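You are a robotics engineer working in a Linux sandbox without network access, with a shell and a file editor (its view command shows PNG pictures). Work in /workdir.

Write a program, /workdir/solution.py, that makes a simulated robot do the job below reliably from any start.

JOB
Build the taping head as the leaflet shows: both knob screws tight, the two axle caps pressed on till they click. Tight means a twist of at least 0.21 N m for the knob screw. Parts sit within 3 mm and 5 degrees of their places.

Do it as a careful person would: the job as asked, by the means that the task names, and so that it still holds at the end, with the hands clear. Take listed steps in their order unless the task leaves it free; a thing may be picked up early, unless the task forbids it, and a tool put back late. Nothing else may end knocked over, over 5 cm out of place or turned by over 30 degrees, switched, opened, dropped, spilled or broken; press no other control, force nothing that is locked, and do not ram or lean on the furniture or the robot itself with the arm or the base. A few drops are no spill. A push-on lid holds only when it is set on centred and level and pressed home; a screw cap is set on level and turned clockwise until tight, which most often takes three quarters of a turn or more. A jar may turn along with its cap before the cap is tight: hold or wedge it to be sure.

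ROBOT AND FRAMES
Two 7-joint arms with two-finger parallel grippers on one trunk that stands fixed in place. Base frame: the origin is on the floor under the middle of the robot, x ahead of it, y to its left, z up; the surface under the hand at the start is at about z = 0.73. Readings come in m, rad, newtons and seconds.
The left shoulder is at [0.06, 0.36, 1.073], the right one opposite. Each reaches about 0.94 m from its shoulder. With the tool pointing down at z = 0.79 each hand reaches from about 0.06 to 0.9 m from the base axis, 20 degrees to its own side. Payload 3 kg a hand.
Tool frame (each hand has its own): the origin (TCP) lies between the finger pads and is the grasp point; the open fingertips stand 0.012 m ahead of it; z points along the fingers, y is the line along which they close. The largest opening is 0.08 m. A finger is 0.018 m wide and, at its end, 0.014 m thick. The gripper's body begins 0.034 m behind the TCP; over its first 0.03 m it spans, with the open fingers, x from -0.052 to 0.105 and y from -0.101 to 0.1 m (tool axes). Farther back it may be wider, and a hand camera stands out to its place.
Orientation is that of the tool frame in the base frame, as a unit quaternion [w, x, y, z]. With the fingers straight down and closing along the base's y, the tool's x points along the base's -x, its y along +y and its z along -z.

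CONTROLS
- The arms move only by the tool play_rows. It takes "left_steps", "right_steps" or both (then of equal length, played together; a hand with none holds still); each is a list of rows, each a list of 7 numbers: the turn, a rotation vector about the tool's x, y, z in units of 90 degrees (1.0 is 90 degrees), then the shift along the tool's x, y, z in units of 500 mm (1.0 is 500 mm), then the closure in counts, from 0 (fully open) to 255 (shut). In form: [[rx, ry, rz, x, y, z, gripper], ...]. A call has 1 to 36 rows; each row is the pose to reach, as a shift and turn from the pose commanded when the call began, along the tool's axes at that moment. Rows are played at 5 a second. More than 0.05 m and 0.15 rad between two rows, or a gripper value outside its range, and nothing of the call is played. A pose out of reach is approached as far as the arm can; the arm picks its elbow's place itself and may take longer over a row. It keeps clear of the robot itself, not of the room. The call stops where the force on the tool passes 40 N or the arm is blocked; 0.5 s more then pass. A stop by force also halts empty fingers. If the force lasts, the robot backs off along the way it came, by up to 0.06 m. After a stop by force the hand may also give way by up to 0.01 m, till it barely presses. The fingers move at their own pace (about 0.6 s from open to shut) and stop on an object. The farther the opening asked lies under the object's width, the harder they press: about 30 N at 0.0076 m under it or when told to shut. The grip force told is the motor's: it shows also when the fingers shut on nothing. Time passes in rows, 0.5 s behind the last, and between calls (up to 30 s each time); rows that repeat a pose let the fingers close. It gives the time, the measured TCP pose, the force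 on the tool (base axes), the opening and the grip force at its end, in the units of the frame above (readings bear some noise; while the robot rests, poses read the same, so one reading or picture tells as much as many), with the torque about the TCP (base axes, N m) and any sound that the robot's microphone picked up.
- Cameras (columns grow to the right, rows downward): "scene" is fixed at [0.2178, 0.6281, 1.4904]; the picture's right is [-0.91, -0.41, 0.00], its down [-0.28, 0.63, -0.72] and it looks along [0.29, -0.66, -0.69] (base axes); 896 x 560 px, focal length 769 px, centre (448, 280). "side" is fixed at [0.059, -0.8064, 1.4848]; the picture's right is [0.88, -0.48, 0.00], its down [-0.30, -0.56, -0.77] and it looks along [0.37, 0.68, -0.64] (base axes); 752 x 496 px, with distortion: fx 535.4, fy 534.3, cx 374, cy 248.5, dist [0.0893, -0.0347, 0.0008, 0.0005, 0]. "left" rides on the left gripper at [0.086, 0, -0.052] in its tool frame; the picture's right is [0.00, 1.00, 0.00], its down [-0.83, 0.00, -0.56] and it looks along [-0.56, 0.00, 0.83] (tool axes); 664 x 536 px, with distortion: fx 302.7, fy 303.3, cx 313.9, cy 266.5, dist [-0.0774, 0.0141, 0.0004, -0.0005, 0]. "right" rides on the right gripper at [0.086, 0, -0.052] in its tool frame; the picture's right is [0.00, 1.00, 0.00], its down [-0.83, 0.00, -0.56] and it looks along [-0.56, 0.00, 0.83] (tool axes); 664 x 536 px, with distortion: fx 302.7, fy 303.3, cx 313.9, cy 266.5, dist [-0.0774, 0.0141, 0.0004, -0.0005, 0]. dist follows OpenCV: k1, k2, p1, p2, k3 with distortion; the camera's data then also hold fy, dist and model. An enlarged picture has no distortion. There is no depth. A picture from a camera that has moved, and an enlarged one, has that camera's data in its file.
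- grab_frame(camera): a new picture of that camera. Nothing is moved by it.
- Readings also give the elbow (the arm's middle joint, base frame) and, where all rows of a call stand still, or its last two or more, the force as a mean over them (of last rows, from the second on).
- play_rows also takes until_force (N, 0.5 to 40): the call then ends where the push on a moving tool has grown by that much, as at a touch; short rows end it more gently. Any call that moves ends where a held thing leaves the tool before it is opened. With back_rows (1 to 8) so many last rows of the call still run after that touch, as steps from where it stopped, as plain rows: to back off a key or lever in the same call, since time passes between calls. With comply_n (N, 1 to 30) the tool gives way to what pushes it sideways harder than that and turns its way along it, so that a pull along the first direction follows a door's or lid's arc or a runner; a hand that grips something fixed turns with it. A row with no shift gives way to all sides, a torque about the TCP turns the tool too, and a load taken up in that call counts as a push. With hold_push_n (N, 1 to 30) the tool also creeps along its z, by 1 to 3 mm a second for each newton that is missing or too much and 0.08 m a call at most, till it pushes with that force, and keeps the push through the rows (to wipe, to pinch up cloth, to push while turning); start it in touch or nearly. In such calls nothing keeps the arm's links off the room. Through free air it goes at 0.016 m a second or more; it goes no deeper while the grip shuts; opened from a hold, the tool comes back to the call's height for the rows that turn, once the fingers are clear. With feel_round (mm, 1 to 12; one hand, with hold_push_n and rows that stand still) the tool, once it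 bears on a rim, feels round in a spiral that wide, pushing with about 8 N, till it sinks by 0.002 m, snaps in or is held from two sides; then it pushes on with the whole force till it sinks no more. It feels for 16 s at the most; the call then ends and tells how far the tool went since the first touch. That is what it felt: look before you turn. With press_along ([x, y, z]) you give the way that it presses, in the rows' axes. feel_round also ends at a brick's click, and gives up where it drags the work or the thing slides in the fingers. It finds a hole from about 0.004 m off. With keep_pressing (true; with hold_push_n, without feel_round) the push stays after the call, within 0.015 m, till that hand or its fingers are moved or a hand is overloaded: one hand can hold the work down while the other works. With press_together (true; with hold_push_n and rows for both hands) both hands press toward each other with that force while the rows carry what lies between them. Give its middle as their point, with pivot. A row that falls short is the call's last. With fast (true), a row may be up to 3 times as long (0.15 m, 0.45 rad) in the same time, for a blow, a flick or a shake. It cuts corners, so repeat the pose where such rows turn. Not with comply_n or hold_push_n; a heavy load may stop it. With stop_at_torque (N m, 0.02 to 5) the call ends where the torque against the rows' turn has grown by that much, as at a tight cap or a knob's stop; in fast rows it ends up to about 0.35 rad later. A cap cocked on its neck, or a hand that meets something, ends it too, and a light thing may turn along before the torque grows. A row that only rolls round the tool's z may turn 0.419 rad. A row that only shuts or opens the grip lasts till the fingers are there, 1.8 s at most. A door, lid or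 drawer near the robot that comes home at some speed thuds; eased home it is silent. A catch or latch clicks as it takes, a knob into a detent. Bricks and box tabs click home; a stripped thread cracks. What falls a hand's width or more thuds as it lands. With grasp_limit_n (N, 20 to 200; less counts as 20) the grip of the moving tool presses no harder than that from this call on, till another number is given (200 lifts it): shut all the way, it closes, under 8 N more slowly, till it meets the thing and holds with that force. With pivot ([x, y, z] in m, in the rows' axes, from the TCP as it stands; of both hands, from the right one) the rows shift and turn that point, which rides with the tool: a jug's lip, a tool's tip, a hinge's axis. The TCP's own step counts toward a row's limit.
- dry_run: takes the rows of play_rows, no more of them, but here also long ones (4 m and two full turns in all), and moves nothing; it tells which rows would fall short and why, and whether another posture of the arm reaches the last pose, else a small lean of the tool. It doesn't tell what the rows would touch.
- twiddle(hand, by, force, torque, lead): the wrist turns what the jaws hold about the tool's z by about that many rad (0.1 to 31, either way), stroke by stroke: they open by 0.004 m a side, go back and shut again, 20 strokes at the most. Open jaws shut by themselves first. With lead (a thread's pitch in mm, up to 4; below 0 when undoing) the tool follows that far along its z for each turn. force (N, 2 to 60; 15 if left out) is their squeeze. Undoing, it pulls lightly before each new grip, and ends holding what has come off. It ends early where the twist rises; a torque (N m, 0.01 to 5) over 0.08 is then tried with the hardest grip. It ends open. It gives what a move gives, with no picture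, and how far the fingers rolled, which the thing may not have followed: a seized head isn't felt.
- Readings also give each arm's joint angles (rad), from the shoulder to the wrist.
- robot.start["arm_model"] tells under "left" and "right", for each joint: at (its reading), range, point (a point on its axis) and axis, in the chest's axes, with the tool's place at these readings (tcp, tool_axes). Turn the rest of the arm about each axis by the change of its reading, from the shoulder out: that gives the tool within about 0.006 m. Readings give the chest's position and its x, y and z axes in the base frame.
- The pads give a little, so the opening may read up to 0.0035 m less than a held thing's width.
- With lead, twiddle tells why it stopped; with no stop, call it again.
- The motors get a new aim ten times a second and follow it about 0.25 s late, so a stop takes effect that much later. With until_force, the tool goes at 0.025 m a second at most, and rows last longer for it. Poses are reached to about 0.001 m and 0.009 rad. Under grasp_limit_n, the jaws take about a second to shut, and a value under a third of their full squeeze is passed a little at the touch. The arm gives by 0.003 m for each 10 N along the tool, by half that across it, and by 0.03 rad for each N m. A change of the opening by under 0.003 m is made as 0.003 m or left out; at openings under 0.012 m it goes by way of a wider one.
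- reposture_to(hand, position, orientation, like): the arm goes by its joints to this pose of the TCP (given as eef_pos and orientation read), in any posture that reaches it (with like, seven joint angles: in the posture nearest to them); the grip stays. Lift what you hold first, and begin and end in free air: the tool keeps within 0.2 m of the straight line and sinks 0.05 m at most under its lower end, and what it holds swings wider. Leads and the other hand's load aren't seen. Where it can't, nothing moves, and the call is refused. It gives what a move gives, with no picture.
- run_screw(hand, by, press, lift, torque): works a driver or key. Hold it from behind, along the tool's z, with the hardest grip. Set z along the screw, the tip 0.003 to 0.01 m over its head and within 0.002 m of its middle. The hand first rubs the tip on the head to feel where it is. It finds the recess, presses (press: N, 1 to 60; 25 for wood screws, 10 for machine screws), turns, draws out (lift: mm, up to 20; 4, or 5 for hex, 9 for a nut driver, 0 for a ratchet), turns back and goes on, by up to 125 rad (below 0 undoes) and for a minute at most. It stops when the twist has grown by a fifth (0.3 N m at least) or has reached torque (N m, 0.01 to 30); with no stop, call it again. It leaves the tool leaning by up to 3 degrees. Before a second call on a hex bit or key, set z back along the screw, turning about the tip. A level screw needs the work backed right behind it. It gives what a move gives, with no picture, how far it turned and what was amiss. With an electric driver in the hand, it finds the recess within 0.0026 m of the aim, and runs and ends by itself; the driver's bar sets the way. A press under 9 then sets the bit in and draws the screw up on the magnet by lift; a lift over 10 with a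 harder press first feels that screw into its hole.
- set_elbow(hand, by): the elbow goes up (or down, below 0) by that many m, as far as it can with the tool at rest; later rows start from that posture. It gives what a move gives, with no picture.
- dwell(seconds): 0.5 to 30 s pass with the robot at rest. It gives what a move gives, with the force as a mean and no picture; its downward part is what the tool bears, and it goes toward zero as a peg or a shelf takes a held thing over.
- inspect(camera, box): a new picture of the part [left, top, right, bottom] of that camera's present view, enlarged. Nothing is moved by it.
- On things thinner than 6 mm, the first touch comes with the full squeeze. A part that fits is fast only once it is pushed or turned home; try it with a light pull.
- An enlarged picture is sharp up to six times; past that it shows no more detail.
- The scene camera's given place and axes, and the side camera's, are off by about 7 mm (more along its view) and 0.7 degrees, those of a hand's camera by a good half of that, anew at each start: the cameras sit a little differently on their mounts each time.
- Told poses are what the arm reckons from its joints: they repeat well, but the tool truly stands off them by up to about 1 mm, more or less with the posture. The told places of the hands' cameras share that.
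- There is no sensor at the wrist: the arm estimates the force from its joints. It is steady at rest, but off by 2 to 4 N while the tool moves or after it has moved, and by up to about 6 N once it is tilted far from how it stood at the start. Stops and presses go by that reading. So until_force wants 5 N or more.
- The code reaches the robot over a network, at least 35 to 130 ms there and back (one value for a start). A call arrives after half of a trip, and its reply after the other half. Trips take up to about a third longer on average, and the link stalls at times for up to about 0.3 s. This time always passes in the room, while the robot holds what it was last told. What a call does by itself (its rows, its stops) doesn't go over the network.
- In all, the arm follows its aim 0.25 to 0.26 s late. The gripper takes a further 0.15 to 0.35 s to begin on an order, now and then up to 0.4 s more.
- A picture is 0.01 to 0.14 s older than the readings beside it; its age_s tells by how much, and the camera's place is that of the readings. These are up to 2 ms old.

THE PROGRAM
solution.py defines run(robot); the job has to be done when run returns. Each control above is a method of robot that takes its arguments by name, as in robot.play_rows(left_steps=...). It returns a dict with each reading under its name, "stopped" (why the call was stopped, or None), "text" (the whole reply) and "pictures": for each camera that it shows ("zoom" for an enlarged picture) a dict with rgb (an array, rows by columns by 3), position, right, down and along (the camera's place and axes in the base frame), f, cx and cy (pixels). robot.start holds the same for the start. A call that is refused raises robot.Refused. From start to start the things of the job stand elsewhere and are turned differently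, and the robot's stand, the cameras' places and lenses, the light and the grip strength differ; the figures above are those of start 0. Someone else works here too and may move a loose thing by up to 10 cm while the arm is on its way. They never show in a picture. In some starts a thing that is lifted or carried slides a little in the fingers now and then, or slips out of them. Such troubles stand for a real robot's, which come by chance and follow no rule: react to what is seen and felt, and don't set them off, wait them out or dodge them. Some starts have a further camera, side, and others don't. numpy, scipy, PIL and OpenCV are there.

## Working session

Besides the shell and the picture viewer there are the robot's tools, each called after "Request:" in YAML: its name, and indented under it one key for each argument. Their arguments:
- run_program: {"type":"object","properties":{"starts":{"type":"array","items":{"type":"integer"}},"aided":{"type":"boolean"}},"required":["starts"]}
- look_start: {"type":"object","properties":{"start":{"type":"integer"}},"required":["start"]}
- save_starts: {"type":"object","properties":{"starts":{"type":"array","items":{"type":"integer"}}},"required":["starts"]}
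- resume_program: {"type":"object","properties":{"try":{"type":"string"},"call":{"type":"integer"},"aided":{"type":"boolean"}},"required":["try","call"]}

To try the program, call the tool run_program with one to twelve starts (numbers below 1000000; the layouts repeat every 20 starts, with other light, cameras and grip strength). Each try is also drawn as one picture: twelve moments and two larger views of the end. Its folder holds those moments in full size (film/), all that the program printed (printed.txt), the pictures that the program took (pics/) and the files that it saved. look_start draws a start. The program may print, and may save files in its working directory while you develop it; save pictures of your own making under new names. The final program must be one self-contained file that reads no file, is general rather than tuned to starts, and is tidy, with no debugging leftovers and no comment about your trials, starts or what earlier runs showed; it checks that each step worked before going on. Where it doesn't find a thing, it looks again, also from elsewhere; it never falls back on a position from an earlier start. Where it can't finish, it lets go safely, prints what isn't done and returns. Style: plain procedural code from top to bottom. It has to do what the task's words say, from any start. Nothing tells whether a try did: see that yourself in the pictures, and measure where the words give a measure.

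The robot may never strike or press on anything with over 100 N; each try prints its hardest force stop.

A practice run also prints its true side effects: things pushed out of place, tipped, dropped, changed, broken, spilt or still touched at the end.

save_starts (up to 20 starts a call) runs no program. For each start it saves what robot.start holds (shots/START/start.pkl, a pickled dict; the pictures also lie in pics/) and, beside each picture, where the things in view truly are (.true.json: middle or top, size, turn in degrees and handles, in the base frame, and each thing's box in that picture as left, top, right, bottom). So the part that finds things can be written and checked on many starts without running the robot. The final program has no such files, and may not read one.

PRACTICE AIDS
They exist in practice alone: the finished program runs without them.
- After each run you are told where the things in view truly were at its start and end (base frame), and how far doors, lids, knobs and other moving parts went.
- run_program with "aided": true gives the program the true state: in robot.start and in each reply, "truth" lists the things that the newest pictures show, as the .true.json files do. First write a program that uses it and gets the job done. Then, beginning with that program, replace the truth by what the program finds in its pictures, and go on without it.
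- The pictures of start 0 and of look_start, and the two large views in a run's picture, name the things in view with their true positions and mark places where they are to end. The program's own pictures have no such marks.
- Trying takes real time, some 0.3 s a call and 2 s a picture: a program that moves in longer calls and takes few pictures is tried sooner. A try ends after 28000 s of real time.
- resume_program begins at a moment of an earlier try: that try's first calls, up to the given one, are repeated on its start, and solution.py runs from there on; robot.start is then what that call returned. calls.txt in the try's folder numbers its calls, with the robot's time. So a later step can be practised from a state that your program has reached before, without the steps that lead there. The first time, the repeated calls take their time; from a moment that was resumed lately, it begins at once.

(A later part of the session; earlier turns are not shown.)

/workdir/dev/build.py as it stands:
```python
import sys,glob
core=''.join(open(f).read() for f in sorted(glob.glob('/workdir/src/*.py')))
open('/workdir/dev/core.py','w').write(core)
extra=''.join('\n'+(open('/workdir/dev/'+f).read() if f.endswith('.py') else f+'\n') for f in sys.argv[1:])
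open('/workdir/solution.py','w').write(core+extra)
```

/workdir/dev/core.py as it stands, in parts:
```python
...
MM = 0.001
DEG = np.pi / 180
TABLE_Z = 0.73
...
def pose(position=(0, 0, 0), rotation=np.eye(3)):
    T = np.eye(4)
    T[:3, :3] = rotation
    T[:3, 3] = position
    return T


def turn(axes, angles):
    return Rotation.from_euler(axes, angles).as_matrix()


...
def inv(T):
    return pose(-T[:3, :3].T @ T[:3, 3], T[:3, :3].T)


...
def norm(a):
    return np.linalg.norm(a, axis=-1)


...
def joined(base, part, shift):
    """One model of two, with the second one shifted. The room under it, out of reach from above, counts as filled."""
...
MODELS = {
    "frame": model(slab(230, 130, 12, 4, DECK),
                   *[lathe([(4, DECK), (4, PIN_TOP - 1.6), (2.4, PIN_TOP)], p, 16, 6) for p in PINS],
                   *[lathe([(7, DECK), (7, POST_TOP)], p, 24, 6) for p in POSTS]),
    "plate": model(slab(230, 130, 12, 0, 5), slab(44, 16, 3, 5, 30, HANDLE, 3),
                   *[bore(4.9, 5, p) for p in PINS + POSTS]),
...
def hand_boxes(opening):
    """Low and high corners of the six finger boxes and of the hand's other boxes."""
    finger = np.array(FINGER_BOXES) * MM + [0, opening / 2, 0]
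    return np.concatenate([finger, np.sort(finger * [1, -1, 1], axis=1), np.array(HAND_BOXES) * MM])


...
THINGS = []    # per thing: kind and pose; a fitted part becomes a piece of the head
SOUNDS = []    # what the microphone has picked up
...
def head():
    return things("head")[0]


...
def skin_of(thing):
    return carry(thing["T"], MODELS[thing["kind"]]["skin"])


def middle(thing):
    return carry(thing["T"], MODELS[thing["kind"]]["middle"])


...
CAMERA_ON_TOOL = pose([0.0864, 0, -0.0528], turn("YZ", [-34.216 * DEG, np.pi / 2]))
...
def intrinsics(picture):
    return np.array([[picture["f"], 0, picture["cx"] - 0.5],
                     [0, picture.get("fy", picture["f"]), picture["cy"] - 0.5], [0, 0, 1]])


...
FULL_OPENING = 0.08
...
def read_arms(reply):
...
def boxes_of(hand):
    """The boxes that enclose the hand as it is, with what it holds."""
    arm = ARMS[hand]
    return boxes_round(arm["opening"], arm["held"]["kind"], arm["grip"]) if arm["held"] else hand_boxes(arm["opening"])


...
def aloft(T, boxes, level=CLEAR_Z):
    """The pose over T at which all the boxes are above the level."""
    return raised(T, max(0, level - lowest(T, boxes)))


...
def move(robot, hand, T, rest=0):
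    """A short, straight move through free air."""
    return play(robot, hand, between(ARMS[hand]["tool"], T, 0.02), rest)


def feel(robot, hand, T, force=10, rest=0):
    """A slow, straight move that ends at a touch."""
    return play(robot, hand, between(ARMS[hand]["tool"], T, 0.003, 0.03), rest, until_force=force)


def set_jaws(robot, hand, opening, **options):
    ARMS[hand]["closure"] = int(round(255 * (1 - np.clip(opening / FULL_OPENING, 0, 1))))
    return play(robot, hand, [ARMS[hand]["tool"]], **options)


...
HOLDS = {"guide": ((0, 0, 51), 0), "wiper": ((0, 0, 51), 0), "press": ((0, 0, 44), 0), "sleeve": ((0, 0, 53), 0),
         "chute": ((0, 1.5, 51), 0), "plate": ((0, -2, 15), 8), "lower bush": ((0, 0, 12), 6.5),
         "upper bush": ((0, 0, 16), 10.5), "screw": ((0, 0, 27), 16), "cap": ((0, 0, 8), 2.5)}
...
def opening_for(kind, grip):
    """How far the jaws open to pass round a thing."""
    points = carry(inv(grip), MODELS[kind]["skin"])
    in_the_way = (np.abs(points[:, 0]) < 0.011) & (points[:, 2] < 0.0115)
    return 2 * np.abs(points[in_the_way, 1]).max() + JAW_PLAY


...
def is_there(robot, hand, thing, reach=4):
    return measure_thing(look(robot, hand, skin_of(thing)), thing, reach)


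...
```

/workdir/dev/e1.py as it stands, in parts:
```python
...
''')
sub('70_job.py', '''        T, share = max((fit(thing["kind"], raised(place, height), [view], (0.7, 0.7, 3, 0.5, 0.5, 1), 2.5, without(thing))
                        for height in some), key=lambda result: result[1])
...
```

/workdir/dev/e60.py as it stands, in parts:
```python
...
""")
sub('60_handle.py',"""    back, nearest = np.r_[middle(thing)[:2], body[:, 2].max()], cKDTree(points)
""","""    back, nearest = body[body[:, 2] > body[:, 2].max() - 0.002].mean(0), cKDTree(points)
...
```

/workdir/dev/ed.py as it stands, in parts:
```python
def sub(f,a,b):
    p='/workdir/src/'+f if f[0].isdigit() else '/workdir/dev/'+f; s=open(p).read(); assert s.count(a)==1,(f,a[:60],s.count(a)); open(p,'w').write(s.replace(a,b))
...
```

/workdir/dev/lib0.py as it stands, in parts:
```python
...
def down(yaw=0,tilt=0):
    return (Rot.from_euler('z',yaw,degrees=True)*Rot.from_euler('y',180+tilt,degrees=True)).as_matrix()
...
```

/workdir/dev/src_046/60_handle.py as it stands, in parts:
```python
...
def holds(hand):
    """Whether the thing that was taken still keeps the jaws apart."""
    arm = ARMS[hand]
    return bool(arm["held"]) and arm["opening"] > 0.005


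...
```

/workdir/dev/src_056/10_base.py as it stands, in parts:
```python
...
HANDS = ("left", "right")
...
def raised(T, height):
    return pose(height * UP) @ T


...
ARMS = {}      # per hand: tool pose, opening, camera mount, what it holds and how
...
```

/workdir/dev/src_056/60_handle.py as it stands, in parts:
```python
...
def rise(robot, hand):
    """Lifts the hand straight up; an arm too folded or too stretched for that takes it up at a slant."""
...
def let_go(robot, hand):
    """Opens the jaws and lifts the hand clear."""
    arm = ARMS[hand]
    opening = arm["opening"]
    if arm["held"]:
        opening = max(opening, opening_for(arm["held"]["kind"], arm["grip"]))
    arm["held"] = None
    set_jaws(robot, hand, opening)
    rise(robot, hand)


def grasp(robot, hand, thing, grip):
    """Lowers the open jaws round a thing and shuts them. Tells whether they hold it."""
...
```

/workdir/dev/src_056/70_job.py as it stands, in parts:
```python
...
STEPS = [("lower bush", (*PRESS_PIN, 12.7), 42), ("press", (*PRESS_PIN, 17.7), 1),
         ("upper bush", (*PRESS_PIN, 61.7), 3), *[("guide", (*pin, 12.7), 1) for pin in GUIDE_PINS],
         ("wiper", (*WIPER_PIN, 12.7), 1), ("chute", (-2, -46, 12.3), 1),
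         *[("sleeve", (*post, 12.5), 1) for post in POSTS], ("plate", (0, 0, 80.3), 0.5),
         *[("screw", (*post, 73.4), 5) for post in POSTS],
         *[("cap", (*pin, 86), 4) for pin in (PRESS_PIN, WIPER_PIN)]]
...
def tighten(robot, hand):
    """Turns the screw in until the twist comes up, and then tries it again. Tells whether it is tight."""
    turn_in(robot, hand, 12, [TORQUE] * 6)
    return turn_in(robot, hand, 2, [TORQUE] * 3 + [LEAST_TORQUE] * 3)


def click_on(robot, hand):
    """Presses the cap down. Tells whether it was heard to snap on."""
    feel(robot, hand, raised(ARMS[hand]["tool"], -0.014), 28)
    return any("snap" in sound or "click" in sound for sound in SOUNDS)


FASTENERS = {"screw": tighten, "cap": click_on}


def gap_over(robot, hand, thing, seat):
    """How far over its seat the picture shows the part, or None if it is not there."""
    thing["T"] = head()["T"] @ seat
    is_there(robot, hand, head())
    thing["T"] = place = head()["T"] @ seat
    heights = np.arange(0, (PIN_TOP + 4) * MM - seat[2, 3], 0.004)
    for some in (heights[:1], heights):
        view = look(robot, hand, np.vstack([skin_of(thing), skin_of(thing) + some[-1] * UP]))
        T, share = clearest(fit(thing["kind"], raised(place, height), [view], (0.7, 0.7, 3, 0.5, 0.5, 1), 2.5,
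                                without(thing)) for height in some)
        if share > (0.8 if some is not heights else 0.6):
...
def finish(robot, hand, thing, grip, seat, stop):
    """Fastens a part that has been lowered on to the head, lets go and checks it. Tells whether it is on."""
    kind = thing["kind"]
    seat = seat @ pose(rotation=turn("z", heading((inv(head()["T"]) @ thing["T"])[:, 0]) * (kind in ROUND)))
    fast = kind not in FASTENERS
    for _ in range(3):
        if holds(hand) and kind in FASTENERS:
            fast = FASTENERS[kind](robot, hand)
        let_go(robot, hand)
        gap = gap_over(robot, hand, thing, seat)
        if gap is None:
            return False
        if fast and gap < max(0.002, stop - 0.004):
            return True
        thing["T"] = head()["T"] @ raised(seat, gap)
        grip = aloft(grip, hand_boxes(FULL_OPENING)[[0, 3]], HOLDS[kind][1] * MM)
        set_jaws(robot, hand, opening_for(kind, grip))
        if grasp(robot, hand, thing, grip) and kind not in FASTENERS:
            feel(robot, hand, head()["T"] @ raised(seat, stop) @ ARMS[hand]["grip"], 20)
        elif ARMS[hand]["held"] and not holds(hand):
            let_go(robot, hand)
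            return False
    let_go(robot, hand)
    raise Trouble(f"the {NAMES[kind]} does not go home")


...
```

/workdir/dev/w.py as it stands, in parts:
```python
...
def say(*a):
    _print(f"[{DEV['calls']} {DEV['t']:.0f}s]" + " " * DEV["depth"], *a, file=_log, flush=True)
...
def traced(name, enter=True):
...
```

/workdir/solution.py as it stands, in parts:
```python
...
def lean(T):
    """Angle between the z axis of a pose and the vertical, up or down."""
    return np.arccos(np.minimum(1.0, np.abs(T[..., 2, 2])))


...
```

```bash
cd /workdir; grep -n "def hand_boxes" -A22 src/10_base.py; sed -n 25,75p src/40_plan.py; cat > /workdir/dev/probe.py <<'EOF'

def show(tag, r):
    print("==", tag, r.get("right_eef_pos"), r.get("right_wrist_force"), r.get("right_finger_gap"), re.findall(r"heard: .*|stops so far.*", r.get("text", "")), (r.get("stopped") or "")[:70],
          [(t["centre"], t["tilt"]) for t in r.get("truth", []) or [] if "cap" in t["name"]][1:])
def run(robot):
    for hand in HANDS:
        ARMS[hand] = {"closure": 255, "mount": CAMERA_ON_TOOL, "held": None, "trim": np.eye(4)}
    read_arms(robot.start)
    h = "right"; T0 = ARMS[h]["tool"].copy()
    show("pull", move(robot, h, raised(T0, 0.007), rest=2))
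    show("open", set_jaws(robot, h, 0.03))
    show("up", move(robot, h, raised(T0, 0.035), rest=3))
    show("pic", robot.grab_frame(camera=h))
    show("shut", set_jaws(robot, h, 0))
    show("tips", feel(robot, h, raised(T0, 0.0175 - 0.010), 28))
    show("pic", robot.grab_frame(camera=h))
    show("up", move(robot, h, raised(T0, 0.035), rest=3))
    show("pic", robot.grab_frame(camera=h))
    show("open", set_jaws(robot, h, 0.03))
    show("down", feel(robot, h, T0, rest=1))
    show("shut", set_jaws(robot, h, 0))
    show("press", feel(robot, h, raised(ARMS[h]["tool"], -0.014), 28))
    show("pic", robot.grab_frame(camera=h))
    show("open", set_jaws(robot, h, 0.03))
    show("up", move(robot, h, raised(T0, 0.035), rest=3))
    show("pic", robot.grab_frame(camera=h))
EOF
cd dev; python build.py probe.py
```

```text
229:def hand_boxes(opening):
230-    """Low and high corners of the six finger boxes and of the hand's other boxes."""
231-    finger = np.array(FINGER_BOXES) * MM + [0, opening / 2, 0]
232-    return np.concatenate([finger, np.sort(finger * [1, -1, 1], axis=1), np.array(HAND_BOXES) * MM])
233-
234-
235-# ------------------------------------------------------------------- state
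236-
237-ARMS = {}      # per hand: tool pose, opening, camera mount, what it holds and how
238-THINGS = []    # per thing: kind and pose; a fitted part becomes a piece of the head
239-SOUNDS = []    # what the microphone has picked up
240-MISSES = []    # hands and tool poses at which the arm has fallen short or a grasp has failed
241-TABLE = {}     # the area of the table that things may be put down on
242-
243-
244-class Trouble(Exception):
245-    """The job cannot go on."""
246-
247-
248-def things(kind):
249-    return [thing for thing in THINGS if thing["kind"] == kind]
250-
251-
def grips_for(kind, T, askew=False):
    """Tool poses, in a thing's frame, by which it can be taken as it stands or lies."""
    point, floor = HOLDS[kind]
    depths, rocked = [0.006], np.eye(3)
    if upright(T) or kind == "plate":
        T, yaw, level = np.eye(4), 0.0, floor * MM
        sides = {"chute": (0, 90, 180, 270), "plate": (0, 180)}.get(kind, (0,))
        turns = list(itertools.product(sides, (0, 10, -10, 20, -20, 30, -30, 45, -45)))
        depths += [0.015] * (point[2] > 40)
    else:
        inverted = lean(T) < 20 * DEG
        yaw = heading(T[:3, 1]) - np.pi / 2 if inverted else heading(T[:3, 2])
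        level = max(TABLE_Z, carry(T, MODELS[kind]["skin"])[:, 2].min()) + 2 * MM
        turns = list(itertools.product((0, 180), (-50, -45, -35, -30, -25, -15, 0, 15, 25, 30, 35, 45, 50)))
        if askew and not inverted:
            turns += itertools.product([a for a in range(0, 360, 15) if a % 180], (0, -20, 20, 40))
        if kind == "chute" and not inverted:
            rocked = Rotation.from_rotvec(-wrap(4 * heading(T[2])) / 4 * T[:3, 2]).as_matrix()
        elif kind == "cap" and not inverted:
            point = (0, 0, 11)
        elif kind == "lower bush":
            point = (0, 0, 3)
        elif kind == "upper bush" and inverted:
            point, level = (0, 0, 6), level + 4.5 * MM
    tools = [pose(carry(T, np.array(point) * MM), rocked @ pointing(yaw + a * DEG, tilt * DEG)) @ pose([0, 0, -depth])
             for a, tilt in turns for depth in depths if not tilt or depth == depths[0]]
    grips = [inv(T) @ aloft(tool, hand_boxes(FULL_OPENING)[[0, 3]], level) for tool in tools]
    return [grip for grip in grips if opening_for(kind, grip) < FULL_OPENING]


def room_cost(tool, boxes, points):
    """What it costs to have the hand here: nothing in the clear, endless where it would touch."""
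    points = points[norm(points[:, :2] - carry(tool, [0, 0, -0.14])[:2]) < 0.13 + 0.15 * np.sin(lean(tool))]
    room = min(clearance(raised(tool, 0.004), boxes[:6], points), clearance(tool, boxes[6:], points))
    return 0.012 / room - 0.6 if room > 0.003 else np.inf


def arm_cost(hand, tools):
    """What each of these tool poses costs the arm: little when easy, endless when it is out of the question."""
    roll = np.abs(yaw_of(hand, tools) - mid_yaw(hand, tools[:, :3, 3]))
    strain = np.maximum(0, (roll / DEG - 90) / 60)
    lifted = tools.copy()
    lifted[:, 2, 3] = np.maximum(tools[:, 2, 3], CLEAR_Z + 0.03)
    for span in (norm(wrist(hand, T) - SHOULDER[hand]) for T in (tools, lifted)):
        folded = np.interp(span, (0.11, 0.2, 0.24, 0.3), (1.11, 1.0, 0.35, 0))
        strain = np.max([strain, folded, (span - 0.62) / 0.085], axis=0)
    strain = np.maximum(strain, 1.1 - forearm_room(hand, tools) / 0.025)
    crowding = np.maximum(0, 0.38 - norm(tools[:, :2, 3] - SHOULDER[OTHER[hand]][:2])) / 0.06
    nearest = np.min([distance_to(thing, wrist(hand, tools)) for thing in without(ARMS[hand]["held"])], axis=0)
    crowding += np.maximum(0, 0.06 + 0.08 * np.sin(lean(tools)) - nearest) / 0.05
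    misses = np.zeros(len(tools))
```

Request:
resume_program:
  try: "056_start288"
  call: 591
  aided: true

```text
start 288: the program ran to its end; ended at 1096 s after 17 calls; force stops 3, the hardest at 55 N; side effects: none; picture: runs/059_start288/film.png
truly, at the start (base frame, m): head frame middle [0.382, -0.18, 0.778], turned -87.0 degrees; spacer sleeve middle [0.466, 0.079, 0.764], turned -73.0 degrees; spacer sleeve middle [0.516, 0.026, 0.764], turned -171.0 degrees; guide roller middle [0.51, -0.26, 0.763], turned 22.0 degrees; guide roller middle [0.598, 0.15, 0.763], turned -156.0 degrees; guide roller middle [0.529, -0.159, 0.763], turned -42.0 degrees; wiper roller middle [0.32, 0.221, 0.763], turned 1.0 degrees; press roller middle [0.306, 0.037, 0.758], turned 2.0 degrees; flanged bush middle [0.435, 0.014, 0.739], turned 37.0 degrees; flanged bush middle [0.241, 0.115, 0.739], turned -81.0 degrees; tape chute middle [0.269, -0.037, 0.763], turned 79.0 degrees; cover plate middle [0.307, -0.54, 0.746], turned 94.0 degrees; knob screw middle [0.423, -0.471, 0.74], turned -13.0 degrees; knob screw middle [0.555, -0.474, 0.74], turned -76.0 degrees; axle cap middle [0.522, -0.404, 0.738], turned 39.0 degrees; axle cap middle [0.277, -0.219, 0.738], turned 115.0 degrees
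truly, at the end (base frame, m): head frame middle [0.381, -0.181, 0.778], turned -88.0 degrees; spacer sleeve middle [0.328, -0.085, 0.777], turned -85.0 degrees; spacer sleeve middle [0.433, -0.276, 0.777], turned -162.0 degrees; guide roller middle [0.419, -0.091, 0.776], turned 169.0 degrees; wiper roller middle [0.347, -0.274, 0.776], turned -107.0 degrees; press roller middle [0.392, -0.225, 0.777], turned -19.0 degrees; tape chute middle [0.336, -0.181, 0.776], turned -88.0 degrees; cover plate middle [0.381, -0.181, 0.826], turned -88.0 degrees; knob screw middle [0.433, -0.277, 0.821], turned 93.0 degrees; knob screw middle [0.329, -0.085, 0.821], turned 112.0 degrees; axle cap middle [0.393, -0.224, 0.825], turned 104.0 degrees; axle cap middle [0.347, -0.274, 0.825], turned 170.0 degrees; screw rack middle [0.465, -0.44, 0.745], turned -90.0 degrees; leaflet middle [0.728, -0.157, 0.863], turned -81.0 degrees
== pull [0.3474, -0.2737, 0.8341] [-2.9, -0.4, -0.1] 0.0171 []  [([0.347, -0.274, 0.831], 0)]
== open [0.3474, -0.2737, 0.8341] [-2.7, -0.5, -0.2] 0.03 []  [([0.347, -0.274, 0.826], 0)]
== up [0.3479, -0.2744, 0.864] [-2.8, -3.5, -0.1] 0.03 []  [([0.347, -0.274, 0.826], 0)]
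== pic None None None []  [([0.347, -0.274, 0.826], 0)]
== shut [0.348, -0.2744, 0.864] [-2.6, -3.5, -0.5] 0.0 []  [([0.347, -0.274, 0.826], 0)]
== tips [0.3478, -0.2735, 0.8448] [-1.1, -0.9, 1.6] 0.0101 ['heard: snap', 'stops so far: 1, the hardest at 40 N'] stopped in row 10 (right hand): the force on the tool passed its limit [([0.347, -0.274, 0.825], 0)]
== pic None None None []  [([0.347, -0.274, 0.825], 0)]
== up [0.3479, -0.2738, 0.8637] [-2.2, -1.4, 0.0] 0.0 ['stops so far: 1, the hardest at 40 N']  [([0.347, -0.274, 0.825], 0)]
== pic None None None []  [([0.347, -0.274, 0.825], 0)]
== open [0.348, -0.2738, 0.8636] [-2.2, -1.5, 0.0] 0.03 ['stops so far: 1, the hardest at 40 N']  [([0.347, -0.274, 0.825], 0)]
== down [0.3471, -0.2741, 0.8291] [-2.1, 0.0, 0.4] 0.03 ['stops so far: 1, the hardest at 40 N']  [([0.347, -0.274, 0.825], 0)]
== shut [0.347, -0.274, 0.8291] [-2.8, 0.5, 0.7] 0.0171 ['stops so far: 1, the hardest at 40 N']  [([0.347, -0.274, 0.825], 0)]
== press [0.3473, -0.2735, 0.8279] [-2.8, 0.6, 0.7] 0.0171 ['stops so far: 2, the hardest at 40 N'] stopped in row 4 (right hand): the force on the tool passed its limit  [([0.347, -0.274, 0.825], 0)]
== pic None None None []  [([0.347, -0.274, 0.825], 0)]
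== open [0.3476, -0.2732, 0.8281] [-1.5, -1.7, 0.5] 0.0192 ['stops so far: 3, the hardest at 55 N'] stopped in row 1 (right hand): the force on the tool passed its limit  [([0.347, -0.274, 0.825], 0)]
== up [0.3464, -0.2742, 0.8637] [-1.8, -0.1, 1.0] 0.03 ['stops so far: 3, the hardest at 55 N']  [([0.347, -0.274, 0.825], 0)]
== pic None None None []  [([0.347, -0.274, 0.825], 0)]
```

```bash
cd /workdir; cat runs/059_start288/printed.txt | cut -c1-260
```

```text
== pull [0.3474, -0.2737, 0.8341] [-2.9, -0.4, -0.1] 0.0171 []  [([0.347, -0.274, 0.831], 0)]
== open [0.3474, -0.2737, 0.8341] [-2.7, -0.5, -0.2] 0.03 []  [([0.347, -0.274, 0.826], 0)]
== up [0.3479, -0.2744, 0.864] [-2.8, -3.5, -0.1] 0.03 []  [([0.347, -0.274, 0.826], 0)]
== pic None None None []  [([0.347, -0.274, 0.826], 0)]
== shut [0.348, -0.2744, 0.864] [-2.6, -3.5, -0.5] 0.0 []  [([0.347, -0.274, 0.826], 0)]
== tips [0.3478, -0.2735, 0.8448] [-1.1, -0.9, 1.6] 0.0101 ['heard: snap', 'stops so far: 1, the hardest at 40 N'] stopped in row 10 (right hand): the force on the tool passed its limit [([0.347, -0.274, 0.825], 0)]
== pic None None None []  [([0.347, -0.274, 0.825], 0)]
== up [0.3479, -0.2738, 0.8637] [-2.2, -1.4, 0.0] 0.0 ['stops so far: 1, the hardest at 40 N']  [([0.347, -0.274, 0.825], 0)]
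== pic None None None []  [([0.347, -0.274, 0.825], 0)]
== open [0.348, -0.2738, 0.8636] [-2.2, -1.5, 0.0] 0.03 ['stops so far: 1, the hardest at 40 N']  [([0.347, -0.274, 0.825], 0)]
== down [0.3471, -0.2741, 0.8291] [-2.1, 0.0, 0.4] 0.03 ['stops so far: 1, the hardest at 40 N']  [([0.347, -0.274, 0.825], 0)]
== shut [0.347, -0.274, 0.8291] [-2.8, 0.5, 0.7] 0.0171 ['stops so far: 1, the hardest at 40 N']  [([0.347, -0.274, 0.825], 0)]
== press [0.3473, -0.2735, 0.8279] [-2.8, 0.6, 0.7] 0.0171 ['stops so far: 2, the hardest at 40 N'] stopped in row 4 (right hand): the force on the tool passed its limit  [([0.347, -0.274, 0.825], 0)]
== pic None None None []  [([0.347, -0.274, 0.825], 0)]
== open [0.3476, -0.2732, 0.8281] [-1.5, -1.7, 0.5] 0.0192 ['stops so far: 3, the hardest at 55 N'] stopped in row 1 (right hand): the force on the tool passed its limit  [([0.347, -0.274, 0.825], 0)]
== up [0.3464, -0.2742, 0.8637] [-1.8, -0.1, 1.0] 0.03 ['stops so far: 3, the hardest at 55 N']  [([0.347, -0.274, 0.825], 0)]
== pic None None None []  [([0.347, -0.274, 0.825], 0)]
```

```bash
cd /workdir/dev; cat ed.py; python - <<'EOF'
from ed import *
sub('70_job.py','''def click_on(robot, hand):
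    """Presses the cap down. Tells whether it was heard to snap on."""
    feel(robot, hand, raised(ARMS[hand]["tool"], -0.014), 28)
    return any("snap" in sound or "click" in sound for sound in SOUNDS)


FASTENERS = {"screw": tighten, "cap": click_on}
''','''def click_on(robot, hand):
    """Presses on the cap, from 4 mm over where it is to go."""
    feel(robot, hand, raised(ARMS[hand]["tool"], -0.014), 28)


def click_on_with_tips(robot, hand, cap):
    """Presses a cap that sits on its pin with the shut fingertips, which cannot lever it off."""
    set_jaws(robot, hand, 0)
    tool = pose(middle(cap), ARMS[hand]["tool"][:3, :3])
    move(robot, hand, aloft(tool, boxes_of(hand), skin_of(cap)[:, 2].max() + 0.004), rest=1)
    click_on(robot, hand)
    rise(robot, hand)


def has_snapped():
    """Whether the cap has been heard to snap on, and not to pop off after that."""
    heard = re.findall("snap|click|pop", " ".join(SOUNDS))
    return bool(heard) and heard[-1] != "pop"
''')
sub('70_job.py','''    fast = kind not in FASTENERS
    for _ in range(3):
        if holds(hand) and kind in FASTENERS:
            fast = FASTENERS[kind](robot, hand)
        let_go(robot, hand)
        gap = gap_over(robot, hand, thing, seat)
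        if gap is None:
            return False
        if fast and gap < max(0.002, stop - 0.004):
            return True
        thing["T"] = head()["T"] @ raised(seat, gap)
        grip = aloft(grip, hand_boxes(FULL_OPENING)[[0, 3]], HOLDS[kind][1] * MM)
        set_jaws(robot, hand, opening_for(kind, grip))
        if grasp(robot, hand, thing, grip) and kind not in FASTENERS:
''','''    tight = False
    for _ in range(4):
        if holds(hand) and kind == "screw":
            tight = tighten(robot, hand)
        elif holds(hand) and kind == "cap":
            click_on(robot, hand)
        let_go(robot, hand)
        gap = gap_over(robot, hand, thing, seat)
        if gap is None:
            return False
        if gap < max(0.002, stop - 0.004) and {"screw": tight, "cap": has_snapped()}.get(kind, True):
            return True
        thing["T"] = head()["T"] @ raised(seat, gap)
        if kind == "cap":
            click_on_with_tips(robot, hand, thing)
            continue
        grip = aloft(grip, hand_boxes(FULL_OPENING)[[0, 3]], HOLDS[kind][1] * MM)
        set_jaws(robot, hand, opening_for(kind, grip))
        if grasp(robot, hand, thing, grip) and kind != "screw":
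''')
sub('60_handle.py','''    set_jaws(robot, hand, opening)
    rise(robot, hand)


def grasp''','''    if set_jaws(robot, hand, opening)["stopped"]:  # a jolt halts the jaws
        set_jaws(robot, hand, opening)
    rise(robot, hand)


def grasp''')
EOF
cat > probe.py <<'EOF'

def run(robot):
    MODELS["head"] = MODELS["frame"]
    for kind, place, _ in STEPS[:-1]:
        MODELS["head"] = joined(MODELS["head"], MODELS[kind], np.array(place) * MM)
    h = "right"
    picture = robot.grab_frame(camera=h)["pictures"][h]
    for hand in HANDS:
        ARMS[hand] = {"closure": 255 * (hand == h), "mount": CAMERA_ON_TOOL, "held": None, "trim": np.eye(4), "K": intrinsics(picture), "dist": np.asarray(picture["dist"], float), "size": np.array(picture["rgb"].shape[1::-1])}
    read_arms(robot.start)
    T0 = ARMS[h]["tool"].copy()
    move(robot, h, raised(T0, 0.007), rest=2); set_jaws(robot, h, 0.03); rise(robot, h)
    seat = pose(np.array(STEPS[-1][1]) * MM)
    H = min((pose([0.381, -0.181, TABLE_Z], turn("z", a * DEG)) for a in (-87.5, 92.5)), key=lambda H: norm((H @ seat)[:2, 3] - [0.347, -0.274]))
    THINGS.append({"kind": "head", "T": H}); cap = {"kind": "cap", "T": H @ seat}; THINGS.append(cap)
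    print(cap["T"][:3, 3], SOUNDS)
    print("seen", is_there(robot, h, head(), 8), head()["T"][:3, 3])
    print("finish", finish(robot, h, cap, inv(cap["T"]) @ T0, seat, 0.004), SOUNDS, ARMS[h]["opening"], ARMS[h]["tool"][:3, 3])
EOF
grep -n "FASTENERS" ../src/*.py w.py; python build.py probe.py
```

```text
def sub(f,a,b):
    p='/workdir/src/'+f if f[0].isdigit() else '/workdir/dev/'+f; s=open(p).read(); assert s.count(a)==1,(f,a[:60],s.count(a)); open(p,'w').write(s.replace(a,b))
def func(f,name,new):
    p='/workdir/src/'+f; s=open(p).read(); i=s.index(f'def {name}('); j=s.find('\n\n\n',i)
    j=len(s)-1 if j<0 else j
    open(p,'w').write(s[:i]+new.strip('\n')+s[j:] if new else s[:i-3]+s[j:])
```

Request:
resume_program:
  try: "056_start288"
  call: 591

```text
start 288: the program ran to its end; ended at 1093 s after 17 calls; force stops 1, the hardest at 40 N; side effects: none; picture: runs/060_start288/film.png
truly, at the start (base frame, m): head frame middle [0.382, -0.18, 0.778], turned -87.0 degrees; spacer sleeve middle [0.466, 0.079, 0.764], turned -73.0 degrees; spacer sleeve middle [0.516, 0.026, 0.764], turned -171.0 degrees; guide roller middle [0.51, -0.26, 0.763], turned 22.0 degrees; guide roller middle [0.598, 0.15, 0.763], turned -156.0 degrees; guide roller middle [0.529, -0.159, 0.763], turned -42.0 degrees; wiper roller middle [0.32, 0.221, 0.763], turned 1.0 degrees; press roller middle [0.306, 0.037, 0.758], turned 2.0 degrees; flanged bush middle [0.435, 0.014, 0.739], turned 37.0 degrees; flanged bush middle [0.241, 0.115, 0.739], turned -81.0 degrees; tape chute middle [0.269, -0.037, 0.763], turned 79.0 degrees; cover plate middle [0.307, -0.54, 0.746], turned 94.0 degrees; knob screw middle [0.423, -0.471, 0.74], turned -13.0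 degrees; knob screw middle [0.555, -0.474, 0.74], turned -76.0 degrees; axle cap middle [0.522, -0.404, 0.738], turned 39.0 degrees; axle cap middle [0.277, -0.219, 0.738], turned 115.0 degrees
truly, at the end (base frame, m): head frame middle [0.381, -0.181, 0.778], turned -88.0 degrees; spacer sleeve middle [0.328, -0.085, 0.777], turned -85.0 degrees; spacer sleeve middle [0.433, -0.276, 0.777], turned -162.0 degrees; guide roller middle [0.419, -0.091, 0.776], turned 169.0 degrees; wiper roller middle [0.347, -0.274, 0.776], turned -107.0 degrees; press roller middle [0.392, -0.225, 0.777], turned -19.0 degrees; tape chute middle [0.336, -0.181, 0.776], turned -88.0 degrees; cover plate middle [0.381, -0.181, 0.826], turned -88.0 degrees; knob screw middle [0.433, -0.277, 0.821], turned 93.0 degrees; knob screw middle [0.329, -0.085, 0.821], turned 112.0 degrees; axle cap middle [0.393, -0.224, 0.825], turned 104.0 degrees; axle cap middle [0.347, -0.274, 0.825], turned 171.0 degrees; screw rack middle [0.465, -0.44, 0.745], turned -90.0 degrees; leaflet middle [0.728, -0.157, 0.863], turned -81.0 degrees
[ 0.34704915 -0.27456997  0.816     ] []
seen True [ 0.37927082 -0.18804027  0.73659598]
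finish True ['snap'] 0.0 [ 0.34624971 -0.28046237  0.87191836]
```

```bash
cd /workdir/dev; cat >> w.py <<'EOF'

NO_PRESS = False
_click_on = click_on
def click_on(robot, hand):
    if NO_PRESS and holds(hand): say("SKIPPED PRESS lean", round(lean(ARMS[hand]["tool"]) / DEG)); return
    _click_on(robot, hand)
traced("click_on_with_tips")
EOF
python build.py w.py 'MAX_CALLS=1500; NO_PRESS=True'; python -c "import ast;ast.parse(open('../solution.py').read())"
```

```text
(no output)
```

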